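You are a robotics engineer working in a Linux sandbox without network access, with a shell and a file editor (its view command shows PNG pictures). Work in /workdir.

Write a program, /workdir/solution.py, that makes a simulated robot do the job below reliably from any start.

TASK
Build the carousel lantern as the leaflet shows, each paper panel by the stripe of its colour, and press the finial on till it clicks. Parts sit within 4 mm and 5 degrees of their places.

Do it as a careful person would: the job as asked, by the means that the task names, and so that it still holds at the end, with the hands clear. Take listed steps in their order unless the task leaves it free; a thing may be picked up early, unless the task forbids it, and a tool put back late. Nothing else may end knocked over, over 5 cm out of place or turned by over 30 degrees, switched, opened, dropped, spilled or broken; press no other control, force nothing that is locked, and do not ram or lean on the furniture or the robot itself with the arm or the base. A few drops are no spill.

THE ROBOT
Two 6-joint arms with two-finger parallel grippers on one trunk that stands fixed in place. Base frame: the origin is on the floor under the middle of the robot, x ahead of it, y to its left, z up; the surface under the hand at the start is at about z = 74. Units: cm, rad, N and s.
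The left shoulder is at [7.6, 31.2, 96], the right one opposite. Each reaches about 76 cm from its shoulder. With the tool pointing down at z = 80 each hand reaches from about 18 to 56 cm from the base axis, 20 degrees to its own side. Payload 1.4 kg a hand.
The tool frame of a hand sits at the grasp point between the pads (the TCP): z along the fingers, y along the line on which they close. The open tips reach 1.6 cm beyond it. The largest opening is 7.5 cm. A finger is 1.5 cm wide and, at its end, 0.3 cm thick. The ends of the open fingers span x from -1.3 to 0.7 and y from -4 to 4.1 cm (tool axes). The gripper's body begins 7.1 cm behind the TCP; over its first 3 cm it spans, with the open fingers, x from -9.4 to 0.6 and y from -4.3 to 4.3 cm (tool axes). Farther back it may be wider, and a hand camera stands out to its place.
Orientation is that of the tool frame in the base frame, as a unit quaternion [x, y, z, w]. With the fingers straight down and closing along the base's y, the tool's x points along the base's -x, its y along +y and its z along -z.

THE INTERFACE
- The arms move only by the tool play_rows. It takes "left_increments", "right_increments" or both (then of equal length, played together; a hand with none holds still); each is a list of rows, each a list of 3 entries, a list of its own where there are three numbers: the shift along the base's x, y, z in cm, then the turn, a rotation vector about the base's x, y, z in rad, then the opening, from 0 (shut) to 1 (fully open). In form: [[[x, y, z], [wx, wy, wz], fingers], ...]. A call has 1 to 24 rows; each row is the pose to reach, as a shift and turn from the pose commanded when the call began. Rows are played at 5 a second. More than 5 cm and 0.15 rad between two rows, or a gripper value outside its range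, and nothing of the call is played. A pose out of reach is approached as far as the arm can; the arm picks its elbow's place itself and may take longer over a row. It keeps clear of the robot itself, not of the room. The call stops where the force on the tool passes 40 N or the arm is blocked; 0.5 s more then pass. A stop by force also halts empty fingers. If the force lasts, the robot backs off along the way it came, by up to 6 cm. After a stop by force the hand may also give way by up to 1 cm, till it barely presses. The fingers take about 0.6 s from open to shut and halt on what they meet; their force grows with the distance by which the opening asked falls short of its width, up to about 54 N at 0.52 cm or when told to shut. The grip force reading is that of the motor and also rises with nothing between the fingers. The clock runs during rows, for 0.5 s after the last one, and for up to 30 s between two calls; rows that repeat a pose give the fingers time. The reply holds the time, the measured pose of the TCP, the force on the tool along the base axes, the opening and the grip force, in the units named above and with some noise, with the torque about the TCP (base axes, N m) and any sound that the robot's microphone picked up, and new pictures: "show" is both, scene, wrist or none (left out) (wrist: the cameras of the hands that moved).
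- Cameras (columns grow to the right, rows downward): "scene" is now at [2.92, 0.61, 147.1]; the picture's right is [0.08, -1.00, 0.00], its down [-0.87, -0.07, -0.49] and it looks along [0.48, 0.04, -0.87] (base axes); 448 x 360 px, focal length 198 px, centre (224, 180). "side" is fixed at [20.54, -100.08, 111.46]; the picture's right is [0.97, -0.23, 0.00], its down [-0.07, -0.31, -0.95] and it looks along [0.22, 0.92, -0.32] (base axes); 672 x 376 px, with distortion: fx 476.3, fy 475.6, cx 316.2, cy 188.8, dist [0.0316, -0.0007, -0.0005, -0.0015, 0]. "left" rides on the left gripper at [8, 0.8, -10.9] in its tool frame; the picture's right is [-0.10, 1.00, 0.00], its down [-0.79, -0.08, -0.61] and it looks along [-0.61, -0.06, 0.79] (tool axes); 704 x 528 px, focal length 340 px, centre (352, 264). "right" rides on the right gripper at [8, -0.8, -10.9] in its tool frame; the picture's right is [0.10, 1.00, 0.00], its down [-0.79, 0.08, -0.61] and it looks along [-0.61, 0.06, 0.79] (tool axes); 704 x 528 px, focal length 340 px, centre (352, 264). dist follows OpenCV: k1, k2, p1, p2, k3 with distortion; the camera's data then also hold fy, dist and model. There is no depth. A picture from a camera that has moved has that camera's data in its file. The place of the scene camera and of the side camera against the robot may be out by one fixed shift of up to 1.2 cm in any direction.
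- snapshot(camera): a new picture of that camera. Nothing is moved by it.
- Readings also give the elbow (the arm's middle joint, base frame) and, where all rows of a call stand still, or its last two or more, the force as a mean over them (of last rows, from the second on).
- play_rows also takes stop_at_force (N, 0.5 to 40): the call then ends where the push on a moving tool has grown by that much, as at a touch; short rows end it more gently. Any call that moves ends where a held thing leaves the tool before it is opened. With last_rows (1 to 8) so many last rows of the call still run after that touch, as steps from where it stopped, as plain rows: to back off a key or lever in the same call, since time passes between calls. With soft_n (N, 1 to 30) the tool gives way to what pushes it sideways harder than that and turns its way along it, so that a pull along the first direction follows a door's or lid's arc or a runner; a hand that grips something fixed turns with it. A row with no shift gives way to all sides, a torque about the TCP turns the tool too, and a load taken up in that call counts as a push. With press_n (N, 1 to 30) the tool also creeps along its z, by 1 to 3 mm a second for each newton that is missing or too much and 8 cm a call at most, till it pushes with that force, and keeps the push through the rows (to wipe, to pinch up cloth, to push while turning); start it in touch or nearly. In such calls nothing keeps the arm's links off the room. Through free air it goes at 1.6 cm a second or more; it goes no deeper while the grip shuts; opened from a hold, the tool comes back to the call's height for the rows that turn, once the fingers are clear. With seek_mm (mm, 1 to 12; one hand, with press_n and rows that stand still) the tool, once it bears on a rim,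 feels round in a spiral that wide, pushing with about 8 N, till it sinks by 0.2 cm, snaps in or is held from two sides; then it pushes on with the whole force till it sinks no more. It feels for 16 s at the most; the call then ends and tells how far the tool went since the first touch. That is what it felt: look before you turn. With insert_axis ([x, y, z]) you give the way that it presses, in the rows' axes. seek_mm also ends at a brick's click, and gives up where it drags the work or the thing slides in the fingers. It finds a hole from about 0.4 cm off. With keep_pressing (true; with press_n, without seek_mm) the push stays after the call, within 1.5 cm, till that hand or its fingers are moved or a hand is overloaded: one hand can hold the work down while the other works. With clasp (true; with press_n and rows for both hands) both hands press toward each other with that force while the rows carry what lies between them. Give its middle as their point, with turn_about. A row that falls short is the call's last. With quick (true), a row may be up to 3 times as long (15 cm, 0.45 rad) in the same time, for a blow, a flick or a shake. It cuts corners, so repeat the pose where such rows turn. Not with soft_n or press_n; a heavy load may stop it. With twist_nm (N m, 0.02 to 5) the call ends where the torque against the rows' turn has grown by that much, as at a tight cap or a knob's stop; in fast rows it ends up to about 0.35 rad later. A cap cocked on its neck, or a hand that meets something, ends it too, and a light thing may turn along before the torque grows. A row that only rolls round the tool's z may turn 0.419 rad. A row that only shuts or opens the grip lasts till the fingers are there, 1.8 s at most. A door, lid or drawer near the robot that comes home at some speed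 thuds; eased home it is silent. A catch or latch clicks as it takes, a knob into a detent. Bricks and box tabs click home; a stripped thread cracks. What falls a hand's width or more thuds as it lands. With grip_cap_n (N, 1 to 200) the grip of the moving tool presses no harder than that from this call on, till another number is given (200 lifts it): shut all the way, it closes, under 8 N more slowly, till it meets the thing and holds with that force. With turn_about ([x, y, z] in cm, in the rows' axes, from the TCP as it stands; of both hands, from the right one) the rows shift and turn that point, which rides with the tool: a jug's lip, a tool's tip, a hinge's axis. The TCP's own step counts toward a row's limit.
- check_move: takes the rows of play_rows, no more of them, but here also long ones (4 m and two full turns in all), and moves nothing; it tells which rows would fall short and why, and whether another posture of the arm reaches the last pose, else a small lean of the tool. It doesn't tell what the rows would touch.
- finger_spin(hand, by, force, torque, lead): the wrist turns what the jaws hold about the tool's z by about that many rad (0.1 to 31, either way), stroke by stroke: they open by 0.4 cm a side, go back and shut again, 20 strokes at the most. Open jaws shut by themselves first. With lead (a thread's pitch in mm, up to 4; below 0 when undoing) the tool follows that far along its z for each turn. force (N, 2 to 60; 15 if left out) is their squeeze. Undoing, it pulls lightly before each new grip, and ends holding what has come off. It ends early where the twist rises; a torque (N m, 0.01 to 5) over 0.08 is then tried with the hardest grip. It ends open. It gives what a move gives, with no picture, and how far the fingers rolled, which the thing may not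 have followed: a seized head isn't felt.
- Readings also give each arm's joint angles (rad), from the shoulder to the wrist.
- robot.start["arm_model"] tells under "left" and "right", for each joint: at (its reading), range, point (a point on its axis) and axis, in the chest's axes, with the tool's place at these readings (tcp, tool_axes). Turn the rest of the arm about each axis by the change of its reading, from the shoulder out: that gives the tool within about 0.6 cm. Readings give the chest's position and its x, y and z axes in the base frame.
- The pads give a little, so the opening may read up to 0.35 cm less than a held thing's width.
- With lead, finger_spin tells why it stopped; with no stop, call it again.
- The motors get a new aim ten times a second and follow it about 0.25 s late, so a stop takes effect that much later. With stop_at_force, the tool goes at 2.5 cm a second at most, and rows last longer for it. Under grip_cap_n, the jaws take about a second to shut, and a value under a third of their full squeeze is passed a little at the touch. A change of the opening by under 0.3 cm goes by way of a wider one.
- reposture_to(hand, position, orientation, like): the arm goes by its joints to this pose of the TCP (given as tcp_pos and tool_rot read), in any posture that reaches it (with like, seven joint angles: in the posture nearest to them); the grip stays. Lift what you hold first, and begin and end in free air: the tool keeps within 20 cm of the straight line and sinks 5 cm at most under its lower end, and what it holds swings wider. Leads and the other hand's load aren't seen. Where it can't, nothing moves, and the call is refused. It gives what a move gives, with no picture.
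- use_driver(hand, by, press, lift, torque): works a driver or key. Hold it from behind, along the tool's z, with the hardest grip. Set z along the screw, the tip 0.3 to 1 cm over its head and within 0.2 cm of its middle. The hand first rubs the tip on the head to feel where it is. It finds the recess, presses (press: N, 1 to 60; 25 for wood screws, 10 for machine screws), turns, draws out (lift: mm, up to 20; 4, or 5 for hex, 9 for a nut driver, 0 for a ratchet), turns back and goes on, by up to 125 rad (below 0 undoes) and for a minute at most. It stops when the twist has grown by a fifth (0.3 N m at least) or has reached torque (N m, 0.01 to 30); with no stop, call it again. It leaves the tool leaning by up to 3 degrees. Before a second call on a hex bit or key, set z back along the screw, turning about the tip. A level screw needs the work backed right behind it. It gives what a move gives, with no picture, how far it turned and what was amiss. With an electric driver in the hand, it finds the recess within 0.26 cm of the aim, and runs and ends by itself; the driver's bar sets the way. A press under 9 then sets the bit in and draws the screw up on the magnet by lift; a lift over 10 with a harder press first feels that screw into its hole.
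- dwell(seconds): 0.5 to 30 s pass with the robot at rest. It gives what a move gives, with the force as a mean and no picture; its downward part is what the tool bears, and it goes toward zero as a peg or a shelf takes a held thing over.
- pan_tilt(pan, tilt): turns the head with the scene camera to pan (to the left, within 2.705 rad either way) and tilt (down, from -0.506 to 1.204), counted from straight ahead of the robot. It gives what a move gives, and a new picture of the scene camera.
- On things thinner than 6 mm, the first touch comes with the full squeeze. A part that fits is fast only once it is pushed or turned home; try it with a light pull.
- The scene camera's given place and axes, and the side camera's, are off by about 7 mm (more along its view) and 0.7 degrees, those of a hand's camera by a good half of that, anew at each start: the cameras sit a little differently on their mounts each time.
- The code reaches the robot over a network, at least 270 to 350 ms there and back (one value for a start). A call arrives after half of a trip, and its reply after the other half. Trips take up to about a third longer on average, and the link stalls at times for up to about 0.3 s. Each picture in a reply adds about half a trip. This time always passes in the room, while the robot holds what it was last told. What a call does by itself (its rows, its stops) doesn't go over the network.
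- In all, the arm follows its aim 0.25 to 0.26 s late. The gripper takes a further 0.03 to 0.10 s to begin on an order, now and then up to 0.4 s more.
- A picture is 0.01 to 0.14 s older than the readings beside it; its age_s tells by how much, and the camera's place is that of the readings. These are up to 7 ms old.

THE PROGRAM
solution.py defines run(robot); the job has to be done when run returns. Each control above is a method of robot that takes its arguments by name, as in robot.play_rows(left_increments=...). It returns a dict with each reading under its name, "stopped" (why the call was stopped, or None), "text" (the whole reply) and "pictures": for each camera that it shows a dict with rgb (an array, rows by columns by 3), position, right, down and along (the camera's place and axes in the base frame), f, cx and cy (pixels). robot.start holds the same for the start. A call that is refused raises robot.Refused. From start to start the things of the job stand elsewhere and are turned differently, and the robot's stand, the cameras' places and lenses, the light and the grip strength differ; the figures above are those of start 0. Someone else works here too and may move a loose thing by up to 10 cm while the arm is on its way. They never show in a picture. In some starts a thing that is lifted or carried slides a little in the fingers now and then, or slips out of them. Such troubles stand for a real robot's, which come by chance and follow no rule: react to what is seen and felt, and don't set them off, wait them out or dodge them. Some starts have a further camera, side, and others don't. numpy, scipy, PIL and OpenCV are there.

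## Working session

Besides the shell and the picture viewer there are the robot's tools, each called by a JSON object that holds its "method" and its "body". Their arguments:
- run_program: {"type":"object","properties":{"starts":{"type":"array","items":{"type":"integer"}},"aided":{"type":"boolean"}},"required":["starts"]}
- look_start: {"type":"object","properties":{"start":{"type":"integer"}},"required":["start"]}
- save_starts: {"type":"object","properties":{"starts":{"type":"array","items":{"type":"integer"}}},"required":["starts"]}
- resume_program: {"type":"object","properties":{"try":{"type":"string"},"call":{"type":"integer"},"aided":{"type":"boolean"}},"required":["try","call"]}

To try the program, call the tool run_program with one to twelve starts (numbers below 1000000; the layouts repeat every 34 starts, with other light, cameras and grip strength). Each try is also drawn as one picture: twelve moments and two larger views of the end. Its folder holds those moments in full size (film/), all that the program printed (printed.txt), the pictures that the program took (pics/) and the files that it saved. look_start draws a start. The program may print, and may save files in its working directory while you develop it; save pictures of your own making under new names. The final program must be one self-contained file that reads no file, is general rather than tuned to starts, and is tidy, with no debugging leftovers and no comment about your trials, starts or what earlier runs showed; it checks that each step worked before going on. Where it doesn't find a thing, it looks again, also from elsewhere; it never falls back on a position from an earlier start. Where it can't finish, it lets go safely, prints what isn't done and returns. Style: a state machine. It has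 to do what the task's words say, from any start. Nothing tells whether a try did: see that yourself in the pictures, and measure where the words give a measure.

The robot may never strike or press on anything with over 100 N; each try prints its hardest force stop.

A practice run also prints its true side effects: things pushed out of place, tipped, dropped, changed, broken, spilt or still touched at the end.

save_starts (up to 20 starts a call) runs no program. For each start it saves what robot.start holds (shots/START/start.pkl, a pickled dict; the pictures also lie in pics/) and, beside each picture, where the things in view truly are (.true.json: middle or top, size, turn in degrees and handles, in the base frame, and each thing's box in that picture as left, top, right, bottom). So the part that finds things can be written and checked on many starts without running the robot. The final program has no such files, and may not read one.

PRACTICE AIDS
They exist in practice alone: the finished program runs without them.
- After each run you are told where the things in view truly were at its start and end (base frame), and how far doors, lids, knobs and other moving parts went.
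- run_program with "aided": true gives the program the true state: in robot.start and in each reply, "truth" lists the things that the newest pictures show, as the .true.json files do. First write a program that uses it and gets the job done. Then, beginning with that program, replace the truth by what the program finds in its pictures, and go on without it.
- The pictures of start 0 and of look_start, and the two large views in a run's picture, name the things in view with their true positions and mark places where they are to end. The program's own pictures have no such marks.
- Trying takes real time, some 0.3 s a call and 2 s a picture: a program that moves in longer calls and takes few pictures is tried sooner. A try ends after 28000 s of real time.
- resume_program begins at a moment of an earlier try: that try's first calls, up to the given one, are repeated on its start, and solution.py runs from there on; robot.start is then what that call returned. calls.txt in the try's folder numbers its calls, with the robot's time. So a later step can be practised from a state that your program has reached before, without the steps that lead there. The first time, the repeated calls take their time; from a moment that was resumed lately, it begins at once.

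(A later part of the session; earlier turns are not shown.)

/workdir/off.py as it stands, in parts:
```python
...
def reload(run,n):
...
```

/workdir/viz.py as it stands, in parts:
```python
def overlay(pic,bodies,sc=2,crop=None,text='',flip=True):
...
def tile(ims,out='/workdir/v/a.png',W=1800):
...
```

```bash
cd /workdir; cat src/ex9.py src/truth.py src/debug.py dry.py off.py viz.py tt.py
```

```text
def setup(robot):
    spy=instrument(robot);rig=Rig(spy);w=rig.world
    for a in rig.arms:
        a.follow(Room(a).paced([a.joints,inverse(a.hand,pose([13,53*SIDE[a.hand],101],down(1.2*SIDE[a.hand],.2)))]))
    spy.pan_tilt(pan=0.0,tilt=1.05);rig.look_from_above();T=spy.truth;T=T['things'] if isinstance(T,dict) else T
    kit=kit_from_truth(rig,T);H=Hands(rig,kit);base=kit.base;P=base.pose()[:3,3]
    for a in rig.arms:
        s=SIDE[a.hand]
        for d,az,el in ((34,-45*s,40),(27,-85*s,45),(27,-10*s,35)): H.view(a,around(P,8),d,liking(az*DEGREE,el*DEGREE),[base])
        H.rest(a)
    L=rig.arms[0];H.view(L,around(kit.rack.pose()[:3,3]+3*UP,9),32,liking(-.3,.7),[base,kit.rack]+kit.posts+[kit.spindle,kit.rack])
    return rig,kit,H
def fetch(H,p,places):
    b=Placing(p,places).best_pick()
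    log('==== FETCH',p.name,b[0],len(b)>1 and b[1].hand,'cpu',_time.process_time())
    if b[0]==math.inf: return None
    arm=b[1];H.take(arm,p,b[2])
    for k in range(3):
        P=Placing(p,places);hold=inv(p.local);c,goal=P.direct(arm,hold);way=P.best_way([(0.0,arm,hold)],(c,))
        if len(way)==1: break
        log('== PASS',way[0],c);H.pass_on(arm,way[3],way[4]);arm=H.rig.other(arm)
    return arm,goal
def depth(H,arms,goal,tag):
    p=arms[0].held;m=pose(p.mouth*UP);e0=inv(goal@pose(p.entry*UP)@m)@p.pose()@m
    goal=H.measure(arms,goal);e=inv(goal@pose(p.entry*UP)@m)@p.pose()@m
    log('>>',tag,p.name,show(e),'byread',10*e0[:3,3],'F',np.array(arms[0].reply[arms[0].hand+'_contact_force']),'lag',1e3*(arms[0].aim-arms[0].calm()));return goal,-e[2,3]
V=dict(a=(0,0,'o',.3,'wig'),b=(.1,.2,'i',.3,'sweep'),c=(.1,.2,'o',.3,'sweep'),d=(.06,.2,'o',.3,'zig'),e=(.1,.2,'i',.3,'all'),f=(.1,.2,'o',.65,'sweep'),
  g=(.1,.2,'s',.3,'sweep'),h=(.06,.2,'i',.3,'zig'),u=(0,0,'o',.5,'none'),x=(0,0,'o',.3,'across'))
def attempt(H,arms,goal,kind):
    arm=arms[0];p=arm.held;up=lambda h:pose((p.entry+h)*UP);tilt,e,way,push,style=V[kind];m=pose(p.mouth*UP)
    out=goal[:3,:3].T@(goal[:3,3]-shoulder(arm.hand));out=unit(out*[1,1,0])
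    u={'o':out,'i':-out,'s':np.cross(UP,out)}[way];r=.4
    if isinstance(p,Post): u=unit(np.sign(u));r=.85;e*=1.3
    else: e*=.8
    c=pose(r*u+p.mouth*UP);tip=lambda a,e:pose(-e*u)@c@pose(turn=rot(a*np.cross(UP,u)))@inv(c)
    goal=H.line_up(arms,goal,tip(tilt,e));pt=p.local@m;R=goal[:3,:3];U=R@u;W=np.cross(UP,U)
    h=(p.pose()@m)[2,3]-(goal@up(0)@tip(tilt,e)@m)[2,3];D=arm.fall(pt)*(h+tilt*r+push)
    if style=='all': H.carry(arm,[goal@up(-.4)@tip(tilt,e),goal@up(-.45)@tip(tilt,-.2),goal@up(-.7)@tip(tilt*.6,-.1)],.15,False)
    if style=='none': arm.feel(pt,[D])
    if style=='sweep': S=D+U*(e+.3);arm.feel(pt,[D,D,S,S,S-.3*UP-.2*U])
    if style=='zig': S=D+U*(e+.3);arm.feel(pt,[D,D,D+.15*U+.2*W,D+.3*U-.2*W,S+.2*W,S-.1*UP-.2*W,S-.3*UP-.2*U],.45)
    if style=='wig': arm.feel(pt,[D,D]+[D+(.1+.02*k)*(math.cos(2.4*k)*U+math.sin(2.4*k)*W)-.03*k*UP for k in range(10)]+[D-.3*UP],.6)
    if style=='across': X=R[:,0];arm.feel(pt,[D,D,D+.25*X-.1*UP,D-.25*X-.2*UP,D+.25*X-.3*UP,D-.3*UP],.25)
    return depth(H,arms,goal,kind)
def seat(H,arms,goal):
    arm=arms[0];p=arm.held;last=0
    while p.pose()[2,3]-goal[2,3]>4:
        H.carry(arm,[shifted(goal,(p.pose()[2,3]-goal[2,3]-3.2)*UP)],.5,False);goal,d=depth(H,arms,goal,'down')
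        if last>d-1: raise Trouble('stuck')
        last=d
    H.carry(arm,[shifted(goal,-.2*UP)],.3,False);goal,d=depth(H,arms,goal,'seat')
    return goal
def release(H,arms,goal):
    arm=arms[0];p=arm.held;H.let_go(arm,H.kit.base)
    for a in arms: H.look(a,*p.bearers(goal),p)
    log('>> DONE',p.name,show(inv(p.nearest_place(goal))@p.pose()))
def put(H,p,places,kinds,tests=0,keep=False):
    f=fetch(H,p,places)
    if f is None: return False
    arms,goal=H.bring(*f)
    for k,kind in enumerate(kinds):
        goal,d=attempt(H,arms,goal,kind)
        if d>.27 and k>=tests: break
        H.carry(arms[0],[shifted(p.pose(),(d+1.2)*UP)],.4,False)
    else: raise Trouble('no insertion')
    goal=seat(H,arms,goal)
    if keep: return arms,goal
    release(H,arms,goal);return True
def run(robot):
    import traceback
    try:
        rig,kit,H=setup(robot);x,y=kit.base.pose()[:2,3];rx,ry=kit.rack.pose()[:2,3]
        key=min(MODES,key=lambda k:np.linalg.norm(np.array(k)-[x,y,rx,ry]));mode=MODES[key];log('MODE',mode)
        if mode==1:
            p=kit.posts[0];put(H,p,[min(p.places(),key=lambda T:T[0,3]-T[1,3])],'cbdfahe'*3+'cbf'*2,21)
        if mode==2:
            put(H,kit.spindle,kit.spindle.places(),'cbgdha'*2+'cbf'*2,12)
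            p=kit.carousel;f=fetch(H,p,p.places());arm=f[0];o=rig.other(arm)
            H.rest(o);H.go(arm,arm.joints_for(pose([36,-4*SIDE[o.hand],100],down(1.2*SIDE[o.hand],1.35))))
            for az,sl in ((-1.7*SIDE[o.hand],1.3),(-1.1*SIDE[o.hand],1.2)): H.view(o,around(p.pose()[:3,3],1),14,liking(az,sl),[p])
            H.rest(o);arms,goal=H.bring(*f)
            goal,d=attempt(H,arms,goal,'u');goal=seat(H,arms,goal);release(H,arms,goal)
        if mode==3:
            for p in kit.posts[:2]: put(H,p,[min(p.places(),key=lambda T:T[0,3]-.1*T[1,3])],'cbfdh'*2)
            p=min(kit.panels,key=lambda p:p.side()[0,3]);put(H,p,p.places(),'xuxuxxxxxx',5)
        if mode==4:
            p=kit.finial;arm=rig.arms[1]
            H.view(arm,around(kit.frame.pose()[:3,3],7),26,liking(),[kit.finial,kit.frame])
            arms,goal=put(H,p,p.places(),'uaua',0,True);arm=arms[0];pt=p.local
            for F in (4,8,12,17,23,30,38):
                push=arm.levers(pt)[2]*-F/STIFFNESS;c=arm.calm()
                ok=arm.send(arm.in_steps([c+push+FRICTION*np.sign(push)*[0,1,1,0,0,0]]*3));arm.note(arm.joints_in(arm.reply));arm.strained()
                goal,d=depth(H,arms,goal,'press%d'%F);log('heard',rig.heard,ok)
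                if rig.heard or not ok: break
            arm.send(arm.in_steps([arm.calm()]*2));release(H,arms,goal)
        a=rig.arms[0];H.rest(a);T=forward(a.hand,a.aim);log('before re',a.aim*1e3-a.read*1e3)
        r=rig.call('reposture_to',hand=a.hand,position=(T[:3,3]+[0,0,1]).tolist(),orientation=Rotation.from_matrix(T[:3,:3]).as_quat().tolist());a.aim=inverse(a.hand,shifted(T,UP));log('after re',(a.aim-a.read)*1e3)
        for s in (1,-1,1,-1): a.follow([a.joints+s*.02*k for k in range(1,5)]);log('trail',(a.aim-a.read)*1e3,a.trail[int(s<0)]*1e3)
    except Exception: log(traceback.format_exc())
    log('END cpu',_time.process_time())
MODES={(39.7,-2.3,46.5,29.5):1,(34.3,2.8,41.5,34.5):1,(43.7,-7.7,41.5,24.5):1,(42.4,-10.1,41.5,19.5):1,
(44.0,-14.1,41.5,19.5):2,(42.2,-.2,41.5,29.5):2,(36.1,-7.5,41.5,24.5):2,(43.1,-11.4,41.5,19.5):3,(42.4,-2.6,42.3,30.4):3,(43.1,-10.2,41.5,19.5):3,
(46.2,-18,46.5,14.5):4,(43.8,-5.6,46.5,24.5):4}

def kit_from_truth(rig,things):
    kit=Kit(rig);w=rig.world;g=lambda n:[t for t in things if t['name']==n];flat=[.1,.1,.005,1e-4,1e-4,.01]
    P=lambda t,z,dy=90:pose([*t['centre'][:2],z],rot_z((t['yaw']+dy)*DEGREE))
    w.put(kit.base,P(g('lantern base')[0],BASE_TOP),flat)
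    ps=sorted(g('grooved post'),key=lambda t:t['centre'][0]);sp=g('bamboo spindle')[0];R=P(ps[0],BOARD_TOP);R=P(dict(sp,yaw=ps[0]['yaw']),BOARD_TOP)@pose([-8.7,11.5,0]);w.put(kit.rack,R,flat)
    tx,ty=round((R[0,3]-1.5)/5)*5+21,round((R[1,3]+.5)/5)*5-32
    w.put(kit.table,pose([tx,ty,74]),[.3,.3,0,0,0,.003]);w.put(kit.leaflet,pose([tx+2,ty+3,74],rot_y(.49)),[1,1,0,0,0,.03])
    for k,x in enumerate(RACK_SLOTS):
        w.put(kit.posts[k],pose([x,BAR_Y,2.05]),[.04,.04,.03,.004,.004,.02],kit.rack)
        w.put(kit.panels[STRIPES.index(RACK_ORDER[k])],pose([x,8.5,0]),[.08,.1,.02,.002,.03,.01],kit.rack)
    w.put(kit.spindle,pose([8.7,-11.5,2.1]),[.04,.04,.05,.005,.005,.001],kit.rack)
    for b,t in zip(kit.lights,g('tea light')): w.put(b,P(t,t['centre'][2]-.9),[.2,.2,.1,.003+t['tilt']*.012,.003+t['tilt']*.012,.001])
    for t in g('carp carousel'): w.put(kit.carousel,P(t,t['centre'][2]+.67),[.2,.2,.3,.06,.06,.001])
    for t in g('top frame'): w.put(kit.frame,P(t,t['centre'][2]-.9),[.2,.2,.2,.04,.04,.02])
    for t in g('lotus finial'): w.put(kit.finial,P(t,t['centre'][2]-2) if t['tilt']<45 else pose(t['centre'],rot_z(t['yaw']*DEGREE)@rot_y(1.4))@pose([0,0,-2]),[.2,.2,.1,.005,.005,.001])
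    tr=[t for t in g('bamboo board') if t['centre'][1]<0];w.put(kit.tray,P(tr[0],BOARD_TOP) if tr else pose([tx-19.5,ty-31,BOARD_TOP]),[.5,.5,.01,1e-4,1e-4,.03])
    return kit

import pickle as _pk, os as _os, time as _time, zlib as _zl
_LOG=open('log.txt','a')
_T=[0.0];_N=[0]
def log(*a):
    with np.printoptions(precision=1,suppress=True,linewidth=200):
        print('%4.0f'%_T[0],*[('%.2f'%x if isinstance(x,float) else x) for x in a],file=_LOG,flush=True)
def show(T):
    return 'mm[%.1f %.1f %.1f] deg[%.1f %.1f %.1f]'%(*10*T[:3,3],*np.degrees(rotvec(T[:3,:3])))
def dump_state(rig):
    w=rig.world
    return dict(P=w.covariance.copy(),arms=[dict(errors=a.errors.copy(),read=a.read,play=a.play,opening=a.opening,aim=a.aim,trail=a.trail.copy(),lean=a.lean,grip=a.grip,held=a.held and a.held.name) for a in rig.arms],
        bodies=[(n.name,None if n.parent is None else getattr(n.parent,'name',None) or n.parent.hand,n.local,n.slots.start) for n in w.nodes if isinstance(n,Body)])
def instrument(robot):
    class Spy:
        Refused=getattr(robot,'Refused',Exception);start=robot.start;rig=None;calls=0;truth=None
        def __getattr__(s,name):
            def f(**k):
                s.calls+=1;r=getattr(robot,name)(**k)
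                if 't' in r: _T[0]=r['t']
                if name=='snapshot': s.data=r['pictures'][k['camera']];s.cam=k['camera'];s.truth=r.get('truth')
                else:
                    ex=[l for l in r['text'].split('\n') if l and not l.startswith(('left_','right_','chest','head','t:','right joints','left joints','right joints allow','left joints allow'))]
                    if ex or r.get('stopped'): log('NOTE call',s.calls,name,ex,r.get('stopped'))
                return r
            return f
    spy=Spy();init=Picture.__init__;loc=Picture.locate
    def pinit(self,world,*a):
        init(self,world,*a);_N[0]+=1;self.n=_N[0]
        open('p%03d.pkl'%self.n,'wb').write(_zl.compress(_pk.dumps(dict(cam=spy.cam,data={k:v for k,v in spy.data.items() if k!='rgb'},state=dump_state(world.arms[0].rig),rgb=spy.data['rgb'] if spy.cam=='scene' else None,call=spy.calls,truth=spy.truth)),1))
        log('  PIC',self.n,spy.cam,'call',spy.calls)
    def ploc(self,body,*a,**k):
        M=inv(self.camera.pose())@body.pose();f=loc(self,body,*a,**k)
        if f is not None: log('    see' if f else '    MISS',body.name,'%.2f chi %.0f len %.0f'%self.last,show(inv(M)@inv(self.camera.pose())@body.pose()) if f else '')
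        return f
    Picture.__init__=pinit;Picture.locate=ploc
    return spy
# dry run with an ideal fake robot (pictures are blank)
import pickle,sys,os,json,numpy as np
g={};exec(compile(open('/workdir/solution.py').read(),'/workdir/solution.py','exec'),g)
sys.path.insert(0,'/workdir');import tt
s=int(sys.argv[1]);st=pickle.load(open(f'shots/{s}/start.pkl','rb'));TH=tt.things(s)
os.makedirs('/tmp/dry',exist_ok=True);os.chdir('/tmp/dry');g['_LOG']=open('log.txt','w')
Rot=g['Rotation']
class R:
    start=st;Refused=ValueError
    def __init__(r): r.T={h:g['pose'](st[h+'_tcp_pos'],Rot.from_quat(st[h+'_tool_rot']).as_matrix()) for h in g['HANDS']};r.o=dict(left=7.5,right=7.5);r.t=0
    def rep(r):
        d=dict(st,text='',stopped=None,t=r.t)
        for h,T in r.T.items():
            q=g['inverse'](h,T);S=g['SIDE'][h]
            d.update({h+'_contact_force':[0,0,0],h+'_tcp_pos':T[:3,3],h+'_tool_rot':Rot.from_matrix(T[:3,:3]).as_quat(),h+'_joint angles':[-S*q[0],q[1],0,q[2],q[3],S*q[4]+np.pi/2,S*q[5]],h+'_opening':r.o[h]})
        return d
    def play_rows(r,**k):
        for h in r.T:
            rows=k.get(h+'_increments')
            if rows:
                C=r.T[h];P=C;assert len(rows)<=24
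                for a,b,c in rows:
                    T=g['pose'](C[:3,3]+a,g['rot'](b)@C[:3,:3]);assert g['distance'](P,T)<=5 and g['angle'](P,T)<=.15,(g['distance'](P,T),g['angle'](P,T));P=T
                r.T[h]=T;r.o[h]=c*7.5 if c>0 else g['_W'][0];r.t+=.2*len(rows)+.85
        return r.rep()
    def pan_tilt(r,**k): return r.rep()
    def reposture_to(r,**k): return r.rep()
    def snapshot(r,camera):
        p=dict(st['pictures'][camera])
        if camera!='scene':
            C=r.T[camera]@g['camera_mount'](camera);p.update(position=C[:3,3],right=C[:3,0],down=C[:3,1],along=C[:3,2],rgb=p['rgb']*0+90)
        r.t+=.5;return dict(pictures={camera:p},truth=TH,text='')
g['_W']=[1]
_t=g['Hands'].take
def take(s,arm,part,hold): g['_W'][0]=part.width;return _t(s,arm,part,hold)
g['Hands'].take=take
g['Picture'].locate=lambda *a,**k:None
g['Picture'].fit=lambda *a,**k:None
g['run'](R())
# offline helpers: load the modules, rebuild a logged state, overlay drawing
import pickle,json,glob,sys,time,os,zlib
os.chdir('/workdir')
MODS=[m for m in 'geom kin shapes world vision arm plan parts survey skills truth'.split() if os.path.exists(f'/workdir/src/{m}.py')]
for _m in MODS: exec(compile(open(f'/workdir/src/{_m}.py').read(),f'/workdir/src/{_m}.py','exec'))
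exec(open('/workdir/src/debug.py').read().replace("open('log.txt','a')","sys.stdout"))
exec(open('/workdir/viz.py').read())
np.set_printoptions(precision=3,suppress=True,linewidth=170)
class Stub:
    def __init__(s,start): s.start=start
    def snapshot(s,camera): return {'pictures':{camera:s.pic}}
START0=pickle.load(open('/workdir/shots/0/start.pkl','rb'))
def rundir(run): return run if '/' in run else glob.glob('/workdir/runs/*%s_start%s'%tuple(run.split('_')))[0]
def picfile(run,n,cam):
    ns=[int(l.split()[2]) for l in open(run+'/log.txt') if ' PIC ' in l and l.split()[3]==cam]
    fs=sorted(glob.glob(f'{run}/pics/*_{cam}.png'),key=lambda f:int(f.split('/')[-1].split('_')[0]))[1+(cam=='scene'):]
    return fs[ns.index(n)]
def reload(run,n):
    run=rundir(run);d=pickle.loads(zlib.decompress(open(f'{run}/p{n:03d}.pkl','rb').read()));st=d['state']
    rig=Rig(Stub(START0));w=rig.world;kit=Kit(rig)
    B={b.name:b for b in w.nodes if isinstance(b,Body)};B.update({a.hand:a for a in rig.arms})
    for name,par,loc,slot in st['bodies']:
        assert B[name].slots.start==slot;B[name].parent=B.get(par);B[name].local=loc
    for a,s in zip(rig.arms,st['arms']):
        for k,v in s.items(): setattr(a,k,v)
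        a.held=B.get(s['held']);a.refresh()
    rig.robot.pic=dict(d['data'],rgb=d['rgb'] if d.get('rgb') is not None else cv2.imread(picfile(run,n,d['cam']))[:,:,::-1])
    pic=rig.look_from_above() if d['cam']=='scene' else rig.look(B[d['cam']])
    w.covariance=np.zeros((STATE_SIZE,STATE_SIZE));k=len(st['P']);w.covariance[:k,:k]=st['P'];pic.truth=d['truth'];pic.kit=kit;return pic,B
def overlay(pic,bodies,sc=2,crop=None,text='',flip=True):
    im=cv2.resize((np.clip(pic.rgb[:,:,::-1],0,1)*255).astype(np.uint8),None,fx=sc,fy=sc,interpolation=cv2.INTER_CUBIC)
    U=[]
    for b in bodies:
        o=pic.outline(b,inv(pic.camera.pose())@b.pose())
        if len(o.uv)==0: continue
        o.match(.7);U.append(o.uv)
        for (u,v),m,s,w,st in zip((o.uv+.5)*sc,o.miss,o.sure,o.weight,o.step):
            c=(255,255,255) if w<.5*min(st,5) else (255,255,0) if abs(m)<.9 and s>.5 else (255,0,255)
            im[int(v):int(v)+(2 if sc>2 else 1),int(u):int(u)+2]=c
    if isinstance(crop,str):
        if U: U=np.vstack(U);lo=np.maximum(U.min(0)-15,0).astype(int);hi=(U.max(0)+15).astype(int);crop=(*lo,*hi)
        else: crop=None
    if crop is not None: im=im[int(crop[1]*sc):int(crop[3]*sc),int(crop[0]*sc):int(crop[2]*sc)]
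    if flip: im=im[::-1,::-1]
    im=np.ascontiguousarray(im);cv2.putText(im,text,(3,12),0,.45,(0,255,255),1)
    return im
def tile(ims,out='/workdir/v/a.png',W=1800):
    rows=[[]];w=0
    for i in ims:
        if i.size==0: continue
        if w+i.shape[1]>W and rows[-1]: rows.append([]);w=0
        rows[-1].append(i);w+=i.shape[1]
    R=[]
    for r in rows:
        H=max(i.shape[0] for i in r);R.append(np.hstack([cv2.copyMakeBorder(i,0,H-i.shape[0],0,2,0) for i in r]))
    W=max(r.shape[1] for r in R);cv2.imwrite(out,np.vstack([cv2.copyMakeBorder(r,0,2,0,W-r.shape[1],0) for r in R]))
def zoom(pic,P,half,sc,bodies=(),text=''):
    uv=pic.project(apply(inv(pic.camera.pose()),np.array(P)));hx,hy=(half,half) if np.isscalar(half) else half
    uv=np.clip(uv,0,pic.size);c=(max(int(uv[0]-hx),0),max(int(uv[1]-hy),0),int(uv[0]+hx),int(uv[1]+hy));return overlay(pic,bodies,sc,c,text,pic.camera.name!='scene camera')
import json,glob,pickle
def things(s):
    out={}
    for c in ['scene','right','left','side']:
        try: d=json.load(open(f'shots/{s}/pics/000_{c}.true.json'))
        except: continue
        for t in d['things']:
            out[(t['name'],tuple(t['centre']))]=t
    return list(out.values())
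if __name__=='__main__':
  for s in range(34):
    T=things(s)
    st=pickle.load(open(f'shots/{s}/start.pkl','rb'))
    def f(n): return ' '.join('(%.0f,%.0f,%.1f y%.0f t%d)'%(*t['centre'],t['yaw'],t['tilt']) for t in T if t['name']==n)
    print(s,'base',f('lantern base'),'board',f('bamboo board'),'tea',f('tea light'),'car',f('carp carousel'),'top',f('top frame'),'fin',f('lotus finial'), len(T))
  print(set(t['name'] for s in range(34) for t in things(s)))
```

```bash
cd /workdir; awk '$1>=440' runs/012_start0/log.txt | grep -v nudge | cut -c1-170 | tail -75; echo; grep -v nudge runs/012_start20/log.txt | tail -40 | cut -c1-170
```

```text
 485     see red 0.74 chi 8 len 478 mm[-0.0 -0.1 0.1] deg[-0.0 0.0 0.0]
 485   PIC 123 left call 321
 485     see base 0.93 chi 1 len 721 mm[0.1 -0.1 -0.1] deg[-0.0 0.0 0.0]
 485     see post 1 0.89 chi 0 len 278 mm[0.0 0.0 0.0] deg[0.0 0.0 0.0]
 485     see post 2 0.91 chi 18 len 779 mm[0.1 0.3 0.5] deg[-0.1 0.0 0.0]
 485     see red 0.96 chi 2 len 788 mm[-0.1 -0.2 0.2] deg[-0.0 -0.0 -0.0]
 485   lined [ 0.3 -0.5  1.6] [1.4 3.9 0.1]
 497   PIC 124 right call 328
 497     see post 1 0.92 chi 0 len 107 mm[-0.4 0.6 0.3] deg[0.1 -0.0 0.1]
 497     see red 0.74 chi 4 len 472 mm[-0.0 -0.1 0.0] deg[0.0 -0.0 0.0]
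 497   PIC 125 left call 329
 497     see base 0.94 chi 1 len 725 mm[0.2 0.1 -0.1] deg[0.0 -0.0 0.0]
 497     see post 1 0.80 chi 0 len 283 mm[0.0 0.0 0.0] deg[0.0 -0.0 0.0]
 497     see post 2 0.90 chi 14 len 766 mm[0.1 0.2 0.3] deg[-0.0 0.0 0.0]
 497     see red 0.97 chi 5 len 817 mm[-0.1 0.4 -0.2] deg[0.0 -0.1 0.1]
 497 >> x red mm[-2.8 -0.7 -9.5] deg[-1.8 -1.4 0.0] byread [-2.9 -0.5 -8.5] F [-1.4  0.6  0. ] lag [ 1.7 13.4 -5.4 12.2 -1.8 -3.1]
 501   PIC 126 right call 331
 501     see post 1 0.72 chi 2 len 91 mm[1.0 -0.6 -0.1] deg[-0.0 0.1 -0.1]
 501     see red 0.75 chi 9 len 475 mm[0.0 0.0 -0.1] deg[0.0 -0.0 -0.0]
 501   PIC 127 left call 332
 501     see base 0.93 chi 1 len 529 mm[0.1 0.0 -0.1] deg[0.0 -0.0 0.0]
 501     see post 1 0.91 chi 1 len 274 mm[0.0 -0.0 -0.0] deg[-0.0 0.0 -0.0]
 501     see post 2 0.89 chi 18 len 720 mm[0.1 0.0 -0.2] deg[-0.1 0.0 0.0]
 501     see red 0.97 chi 9 len 793 mm[0.4 0.2 0.4] deg[-0.1 -0.1 0.1]
 501 >> down red mm[2.3 -0.8 -45.1] deg[-0.5 -0.2 0.4] byread [  2.1  -1.8 -44.3] F [ 0.7 -0.2  2.4] lag [-5.5  8.3 15.7 -4.1 19.4  2.1]
 505   PIC 128 right call 334
 505     see post 1 0.93 chi 0 len 93 mm[0.2 0.5 0.6] deg[0.1 -0.1 0.0]
 505     MISS post 2 0.47 chi 26 len 282 
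 505     see red 0.76 chi 6 len 330 mm[0.0 -0.1 0.0] deg[0.0 -0.0 -0.0]
 505   PIC 129 left call 335
 505     see base 0.89 chi 1 len 285 mm[0.1 0.0 -0.1] deg[0.0 -0.0 0.0]
 505     see post 1 0.90 chi 0 len 278 mm[-0.0 0.0 0.0] deg[-0.0 -0.0 0.0]
 505     see post 2 0.90 chi 14 len 661 mm[0.0 0.3 0.4] deg[-0.0 0.0 0.0]
 505     see red 0.97 chi 1 len 790 mm[0.1 0.6 0.3] deg[0.0 -0.1 0.1]
 505 >> down red mm[0.2 -2.3 -80.6] deg[-0.4 0.6 0.0] byread [ -0.   -2.1 -80. ] F [0.5 0.2 2.3] lag [ -3.5   5.   23.1 -21.6  17.8 -17.5]
 508   PIC 130 right call 337
 508     see base 0.69 chi 1 len 150 mm[0.5 0.3 0.3] deg[-0.0 -0.2 0.1]
 508     see post 1 0.92 chi 0 len 139 mm[0.1 0.0 -0.0] deg[0.0 -0.0 0.0]
 508     MISS post 2 0.46 chi 9 len 518 
 508     see red 0.77 chi 5 len 80 mm[0.0 -0.0 0.0] deg[-0.0 -0.0 -0.0]
 508   PIC 131 left call 338
 508     see base 0.79 chi 1 len 163 mm[-0.0 -0.0 -0.1] deg[0.0 0.0 -0.0]
 508     see post 1 0.89 chi 0 len 278 mm[-0.0 0.1 -0.0] deg[0.0 0.0 0.0]
 508     see post 2 0.93 chi 8 len 598 mm[0.0 0.2 0.3] deg[-0.1 0.0 -0.0]
 508     see red 0.94 chi 2 len 696 mm[0.1 -0.3 0.3] deg[-0.2 -0.1 0.1]
 508 >> down red mm[-1.0 -2.9 -115.6] deg[-0.4 0.5 -0.3] byread [  -0.7   -2.4 -115.3] F [-0.6 -0.9  2.4] lag [ 9.6 12.9 12.7 -8.2 18.  -7. ]
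 512   PIC 132 right call 340
 512     see base 0.80 chi 1 len 196 mm[0.2 -0.2 -0.4] deg[-0.2 -0.1 0.1]
 512     see post 1 0.89 chi 13 len 181 mm[0.2 -0.0 0.1] deg[0.0 0.3 -0.1]
 512     MISS post 2 0.39 chi 5 len 545 
 512     see red 0.67 chi 5 len 55 mm[0.0 -0.0 -0.0] deg[-0.0 -0.0 -0.0]
 512   PIC 133 left call 341
 512     see base 0.68 chi 1 len 159 mm[0.0 -0.1 -0.0] deg[0.0 -0.0 -0.0]
 512     see post 1 0.86 chi 2121 len 282 mm[1.4 0.1 -0.2] deg[-2.9 -0.1 -0.4]
 512     see post 2 0.95 chi 206 len 605 mm[-0.2 0.3 0.5] deg[0.5 0.8 -0.3]
 512     see red 0.95 chi 7 len 660 mm[-0.0 -1.1 0.8] deg[-0.2 0.0 -0.1]
 512 >> seat red mm[-3.2 -2.1 -120.8] deg[0.8 1.0 -0.1] byread [  -1.     2.1 -121.9] F [-1.1 -3.5 10.7] lag [ 11.   32.7  36.1 -47.9  -1.8   8.5]
 518   PIC 134 right call 344
 518     see post 1 0.80 chi 5 len 82 mm[-3.0 0.3 -0.7] deg[-0.0 0.0 0.3]
 518     MISS post 2 0.49 chi 2 len 455 
 518     see red 0.57 chi 0 len 148 mm[-0.7 0.0 0.5] deg[-0.1 0.4 0.9]
 518   PIC 135 left call 345
 518     see base 0.86 chi 2 len 146 mm[-0.2 -0.3 -0.1] deg[-0.0 0.0 -0.0]
 518     see post 1 0.92 chi 1416 len 246 mm[0.7 0.6 -1.4] deg[2.8 0.8 0.2]
 518     see post 2 0.90 chi 144 len 786 mm[1.1 0.4 0.3] deg[-0.5 -0.8 0.0]
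 518     MISS red 0.40 chi 108 len 791 
 518 >> DONE red mm[1.2 9.2 12.7] deg[2.6 0.1 2.4]
 518 rest left 2
 524 before re [ 15.5   3.1 -15.9  27.7 -25.8 -14.6]
 525 after re [  9.5  10.4 -17.5  23.1 -16.5  -9.1]
 527 trail [ 4.6  3.8 12.4 10.  13.1 14.6] [ 7.5 14.2  8.8 16.4 13.1  7.6]
 529 trail [  0.1  -2.6 -16.  -15.1 -21.4 -16.2] [ -5.8 -14.  -18.9 -11.5 -15.  -10.4]
 531 trail [12.6  4.7 10.2 14.8  7.9  5.4] [ 8.2 12.3  9.1 16.1 12.1  7.2]
 533 trail [ -8.1  -5.4 -15.2 -15.6 -15.1  -9.7] [ -6.2 -12.3 -18.2 -12.3 -15.  -10.3]
 533 END cpu 42.42

  69     see rack 0.89 chi 3 len 786 mm[0.3 -0.1 -2.0] deg[0.1 0.3 0.1]
  69     see spindle 0.96 chi 2 len 402 mm[-0.4 0.0 0.1] deg[-0.1 0.1 -0.0]
  72   PIC 10 left call 27
  72     see rack 0.89 chi 4 len 781 mm[-0.4 1.4 0.2] deg[0.3 0.0 -0.0]
  72     see spindle 0.76 chi 14 len 531 mm[-0.2 0.1 -0.2] deg[-0.1 0.1 -0.0]
  72 set mm[-0.2 -0.9 -1.3] deg[0.1 -0.1 -0.1]
  74 grip spindle 1.45 53.70
  74   PIC 11 left call 29
  74     see spindle 0.61 chi 2 len 370 mm[0.8 -1.9 0.1] deg[-0.0 0.0 -0.1]
  77   PIC 12 left call 31
  77     see spindle 0.72 chi 1 len 488 mm[0.8 -0.2 -0.9] deg[-0.1 -0.7 -0.0]
  77 held mm[-0.6 0.2 -2.7] deg[0.1 0.6 -0.2]
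  77 go left 2 gap 1.80 from 0.62
  81   PIC 13 left call 33
  81     see base 0.97 chi 3 len 1989 mm[-1.1 -0.4 -1.0] deg[-0.1 0.1 -0.0]
  81     see spindle 0.72 chi 2 len 478 mm[1.3 -0.3 -0.2] deg[-0.4 -2.7 -0.1]
  81 go right 2 gap 3.58 from 3.36
  88   PIC 14 left call 35
  88     see base 0.96 chi 0 len 1983 mm[-0.0 -0.0 0.1] deg[-0.0 -0.0 0.0]
  88     see spindle 0.75 chi 0 len 479 mm[-0.1 0.0 0.0] deg[-0.0 -0.2 0.1]
  88   PIC 15 right call 36
  88     see base 0.97 chi 0 len 1255 mm[0.8 0.5 1.2] deg[0.0 -0.0 0.0]
  88     see spindle 0.84 chi 91 len 115 mm[-2.7 0.6 1.5] deg[-0.2 2.5 0.2]
  88 Traceback (most recent call last):
  File "solution.py", line 2076, in run
    put(H,kit.spindle,kit.spindle.places(),'cbgdha'*2+'cbf'*2,12)
    ~~~^^^^^^^^^^^^^^^^^^^^^^^^^^^^^^^^^^^^^^^^^^^^^^^^^^^^^^^^^^
  File "solution.py", line 2061, in put
    goal,d=attempt(H,arms,goal,kind)
           ~~~~~~~^^^^^^^^^^^^^^^^^^
  File "solution.py", line 2035, in attempt
    goal=H.line_up(arms,goal,tip(tilt,e));pt=p.local@m;R=goal[:3,:3];U=R@u;W=np.cross(UP,U)
  File "solution.py", line 1928, in line_up
    self.carry(arm, [shifted(goal @ above, -CLEAR * arm.fall(part.local @ mouth))], 0.5)
    ~~~~~~~~~~^^^^^^^^^^^^^^^^^^^^^^^^^^^^^^^^^^^^^^^^^^^^^^^^^^^^^^^^^^^^^^^^^^^^^^^^^^
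  File "solution.py", line 1818, in carry
    raise Trouble("the place of the %s is out of reach" % arm.held.name)
<run_path>.Trouble: the place of the spindle is out of reach

  88 END cpu 12.20
```

```bash
cd /workdir; ls runs/012_start0 | head -20; ls runs/012_start0/film; cat runs/012_start0/printed.txt | tail; python tt.py
```

```text
calls.txt
film
film.png
log.txt
p001.pkl
p002.pkl
p003.pkl
p004.pkl
p005.pkl
p006.pkl
p007.pkl
p008.pkl
p009.pkl
p010.pkl
p011.pkl
p012.pkl
p013.pkl
p014.pkl
p015.pkl
p016.pkl
00_0s.png
01_21s.png
02_47s.png
03_82s.png
04_106s.png
05_133s.png
06_166s.png
07_215s.png
08_270s.png
09_360s.png
10_445s.png
11_533s.png
0 base (43,-11,75.4 y-94 t0) board (42,20,75.6 y-90 t0) tea (55,20,75.3 y-96 t17) (24,23,74.9 y148 t0) car (41,-30,77.6 y-97 t0) top (49,-48,76.6 y105 t0) fin (28,-21,76.0 y179 t0) 16
1 base (45,-6,75.4 y-109 t0) board (46,24,75.6 y-90 t0) tea (44,15,75.7 y-159 t0) (29,-10,74.9 y-17 t0) car (51,-28,79.9 y-85 t0) top (47,-49,76.6 y116 t0) fin (41,-31,76.8 y-107 t0) 16
2 base (42,-3,75.4 y87 t0) board (39,-34,77.3 y-87 t0) tea (32,16,75.7 y-178 t0) (25,42,74.9 y26 t0) car (43,-24,79.9 y-87 t0) top (43,-44,76.6 y24 t0) fin (31,-20,76.8 y-103 t0) 16
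3 base (32,-2,75.4 y-97 t0) board (42,30,75.6 y-90 t0) tea (26,21,74.9 y74 t0) (54,8,74.9 y-52 t0) car (46,-24,79.9 y-94 t0) top (49,-40,76.6 y82 t0) fin (29,-28,76.8 y-28 t0) 16
4 base (46,-0,75.4 y84 t0) board (46,-35,77.3 y-84 t0) tea (43,18,75.7 y139 t0) (30,24,74.9 y36 t0) car (49,-24,79.9 y-84 t0) top (45,-49,76.3 y-154 t5) fin (34,-28,76.8 y170 t0) 16
5 base (49,-3,75.4 y-97 t0) board (46,30,75.6 y-90 t0) tea (30,48,74.9 y85 t0) (31,20,74.9 y162 t0) car (53,-24,79.9 y-93 t0) top (55,-47,76.5 y-32 t5) fin (31,-22,76.0 y147 t0) 16
6 base (42,-4,75.4 y90 t0) board (46,24,75.6 y-90 t0) tea (32,22,74.9 y-57 t0) (72,18,74.9 y37 t0) car (54,-23,77.2 y-157 t7) top (47,-50,76.6 y-23 t5) fin (35,-26,76.8 y-35 t0) 16
7 base (46,-18,75.4 y-93 t0) board (46,14,75.6 y-90 t0) tea (29,17,74.9 y35 t0) (36,36,74.9 y-140 t0) car (43,-38,77.6 y7 t0) top (49,-59,76.6 y-31 t0) fin (30,-37,76.0 y-77 t0) 16
8 base (52,-10,75.4 y-88 t0) board (52,20,75.6 y-90 t0) tea (44,43,74.9 y114 t0) (34,-3,74.9 y118 t0) car (50,-34,77.6 y-29 t0) top (53,-55,76.6 y27 t5) fin (38,-18,76.0 y-40 t0) 16
9 base (36,-8,75.4 y164 t0) board (42,24,75.6 y-90 t0) tea (25,34,74.9 y56 t0) (29,28,75.7 y-178 t0) car (46,-29,79.9 y-94 t0) top (34,-50,76.6 y-123 t5) fin (31,-23,76.8 y-32 t0) 16
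10 base (48,-10,75.4 y-88 t0) board (46,20,75.6 y-90 t0) tea (30,-15,74.9 y60 t0) (38,41,74.9 y47 t0) car (48,-33,79.9 y-91 t0) top (44,-54,76.6 y149 t0) fin (33,-22,76.0 y-114 t0) 16
11 base (43,-10,75.4 y-99 t0) board (40,-42,77.3 y-95 t0) tea (28,16,75.4 y176 t21) (57,20,74.9 y-56 t0) car (52,-34,77.6 y-95 t5) top (36,-53,76.6 y49 t5) fin (31,-34,76.8 y-18 t0) 16
12 base (40,-2,75.4 y93 t0) board (46,30,75.6 y-90 t0) tea (30,20,74.9 y89 t0) (31,31,74.9 y-29 t0) car (52,-23,79.9 y-86 t0) top (52,-42,76.6 y42 t0) fin (37,-27,76.8 y-175 t0) 16
13 base (45,-3,75.4 y-103 t0) board (52,30,75.6 y-90 t0) tea (47,19,75.7 y81 t0) (66,4,74.9 y177 t0) car (56,-24,79.9 y-88 t0) top (51,-48,76.4 y29 t5) fin (47,-27,76.8 y-159 t0) 16
14 base (50,-2,75.4 y97 t0) board (47,30,75.6 y-94 t0) tea (61,36,75.6 y166 t27) (34,6,74.9 y-109 t0) car (49,-22,79.9 y-88 t0) top (52,-47,76.4 y28 t5) fin (35,-20,76.8 y-130 t0) 16
15 base (50,-6,75.4 y-89 t0) board (47,-39,77.3 y-91 t0) tea (32,-10,74.9 y-6 t0) (31,13,74.9 y-48 t0) car (56,-27,77.8 y-102 t6) top (46,-48,76.6 y174 t0) fin (39,-20,76.0 y-96 t0) 16
16 base (34,3,75.4 y88 t0) board (42,-28,77.3 y-90 t0) tea (26,18,74.9 y-171 t0) (25,30,74.9 y151 t0) car (51,-9,77.2 y-2 t6) top (37,-36,76.6 y98 t0) fin (33,-21,76.8 y-32 t0) 16
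17 base (40,-12,75.4 y-166 t0) board (46,-42,77.3 y-89 t0) tea (56,-15,74.9 y-69 t0) (30,13,74.9 y-37 t0) car (50,-32,79.9 y-89 t0) top (38,-49,76.6 y-24 t0) fin (36,-31,76.8 y-111 t0) 16
18 base (49,-8,75.4 y-99 t0) board (45,-39,77.3 y-90 t0) tea (30,8,74.9 y-93 t0) (33,-15,74.9 y-178 t0) car (44,-28,77.6 y-28 t0) top (45,-50,76.6 y1 t0) fin (28,-26,75.4 y90 t90) 16
19 base (41,-14,75.4 y177 t0) board (46,20,75.6 y-78 t0) tea (33,17,75.4 y-146 t18) (64,15,74.9 y138 t0) car (50,-35,79.9 y-95 t0) top (49,-58,76.4 y7 t5) fin (35,-35,76.8 y-153 t0) 16
20 base (44,-14,75.4 y-94 t0) board (42,-44,77.3 y-90 t0) tea (25,-18,74.9 y158 t0) (25,26,74.9 y104 t0) car (46,-33,79.9 y-90 t0) top (39,-54,76.6 y47 t0) fin (25,-30,76.0 y112 t0) 16
21 base (33,-2,75.4 y-70 t0) board (36,30,75.6 y-90 t0) tea (20,31,74.9 y-17 t0) (60,42,74.9 y102 t0) car (43,-23,79.9 y-90 t0) top (37,-49,76.2 y-157 t5) fin (21,-20,76.0 y112 t0) 16
22 base (49,-5,75.4 y-85 t0) board (44,-36,77.3 y-86 t0) tea (30,19,74.9 y161 t0) (74,38,74.9 y-114 t0) car (53,-24,77.8 y-14 t2) top (51,-50,76.3 y-97 t5) fin (44,-22,76.8 y-79 t0) 16
23 base (42,-0,75.4 y-81 t0) board (42,30,75.6 y-90 t0) tea (24,-12,74.9 y-176 t0) (26,21,74.9 y-111 t0) car (44,-23,79.9 y-85 t0) top (41,-46,76.5 y-118 t5) fin (30,-13,75.4 y-9 t90) 16
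24 base (53,-17,75.4 y-106 t0) board (52,14,75.6 y-90 t0) tea (70,20,74.9 y-95 t0) (46,37,74.9 y123 t0) car (47,-42,77.6 y-168 t0) top (46,-62,76.5 y-144 t5) fin (38,-39,76.8 y-111 t0) 16
25 base (44,-8,75.4 y-84 t0) board (42,24,75.6 y-90 t0) tea (22,26,74.9 y-25 t0) (24,12,74.9 y-39 t0) car (44,-28,79.9 y-94 t0) top (37,-50,76.5 y52 t5) fin (34,-24,76.8 y-50 t0) 16
26 base (48,-4,75.4 y-92 t0) board (50,-34,77.3 y-90 t0) tea (36,13,74.9 y-127 t0) (71,28,74.9 y-5 t0) car (54,-23,79.9 y-90 t0) top (53,-47,76.5 y-40 t5) fin (43,-30,76.8 y-21 t0) 16
27 base (33,-10,75.4 y-178 t0) board (42,20,75.6 y-90 t0) tea (32,40,74.9 y127 t0) (60,16,74.9 y176 t0) car (41,-32,77.8 y147 t3) top (49,-55,76.6 y174 t5) fin (26,-25,76.0 y-1 t0) 16
28 base (45,-12,75.4 y92 t0) board (46,20,75.6 y-93 t0) tea (33,27,75.6 y6 t27) (30,-20,74.9 y-39 t0) car (47,-32,79.9 y-80 t0) top (39,-52,76.6 y-163 t0) fin (32,-31,76.8 y-108 t0) 16
29 base (47,-16,75.4 y-96 t0) board (46,14,75.6 y-90 t0) tea (62,15,74.9 y-132 t0) (39,2,75.7 y-150 t0) car (51,-38,79.9 y-86 t0) top (50,-58,76.6 y2 t0) fin (31,-23,76.0 y-7 t0) 16
30 base (55,-3,75.4 y-100 t0) board (48,-34,77.3 y-96 t0) tea (36,-3,74.9 y-36 t0) (36,18,74.9 y-57 t0) car (53,-24,79.9 y-96 t0) top (44,-40,76.6 y77 t0) fin (44,-19,76.8 y-55 t0) 16
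31 base (49,-7,75.4 y88 t0) board (47,-38,77.3 y-91 t0) tea (33,-2,74.9 y6 t0) (30,30,74.9 y-171 t0) car (52,-28,79.9 y-91 t0) top (53,-51,76.5 y-92 t5) fin (31,-18,76.0 y-120 t0) 16
32 base (42,-10,75.4 y-88 t0) board (42,20,75.6 y-90 t0) tea (37,9,75.7 y-102 t0) (25,28,74.9 y55 t0) car (43,-31,77.6 y136 t0) top (39,-51,76.6 y145 t0) fin (26,-21,76.0 y80 t0) 16
33 base (44,-6,75.4 y-81 t0) board (46,24,75.6 y-90 t0) tea (66,24,74.9 y-58 t0) (28,16,74.9 y146 t0) car (46,-26,77.8 y-40 t2) top (42,-45,76.6 y81 t0) fin (30,-31,76.0 y-146 t0) 16
{'top frame', 'bamboo spindle', 'lantern base', 'green paper panel', 'tea light', 'grooved post', 'carp carousel', 'yellow paper panel', 'lotus finial', 'red paper panel', 'bamboo board', 'blue paper panel'}
```

View /workdir/runs/012_start0/film.png

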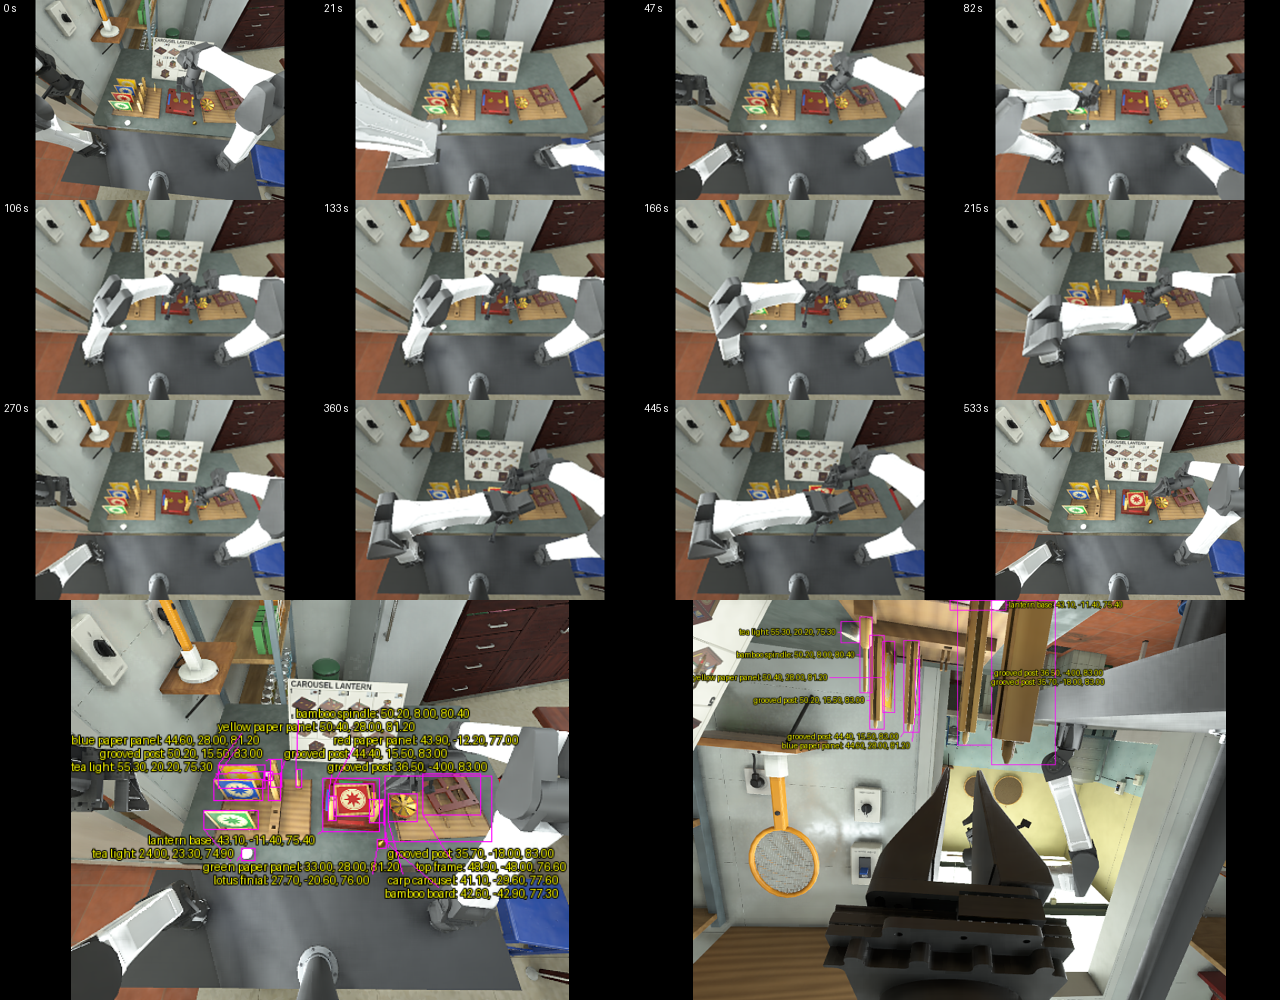

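```bash
cd /workdir; cat > /tmp/a.py <<'E'
exec(open('/workdir/off.py').read())
ims=[]
for n in (125,127,131,132,133,135):
    pic,B=reload('012_0',n);ims.append(overlay(pic,[B['red'],B['post 1'],B['post 2']],1,None,str(n)))
tile(ims,W=2200)
E
python /tmp/a.py
```

```text
(no output)
```

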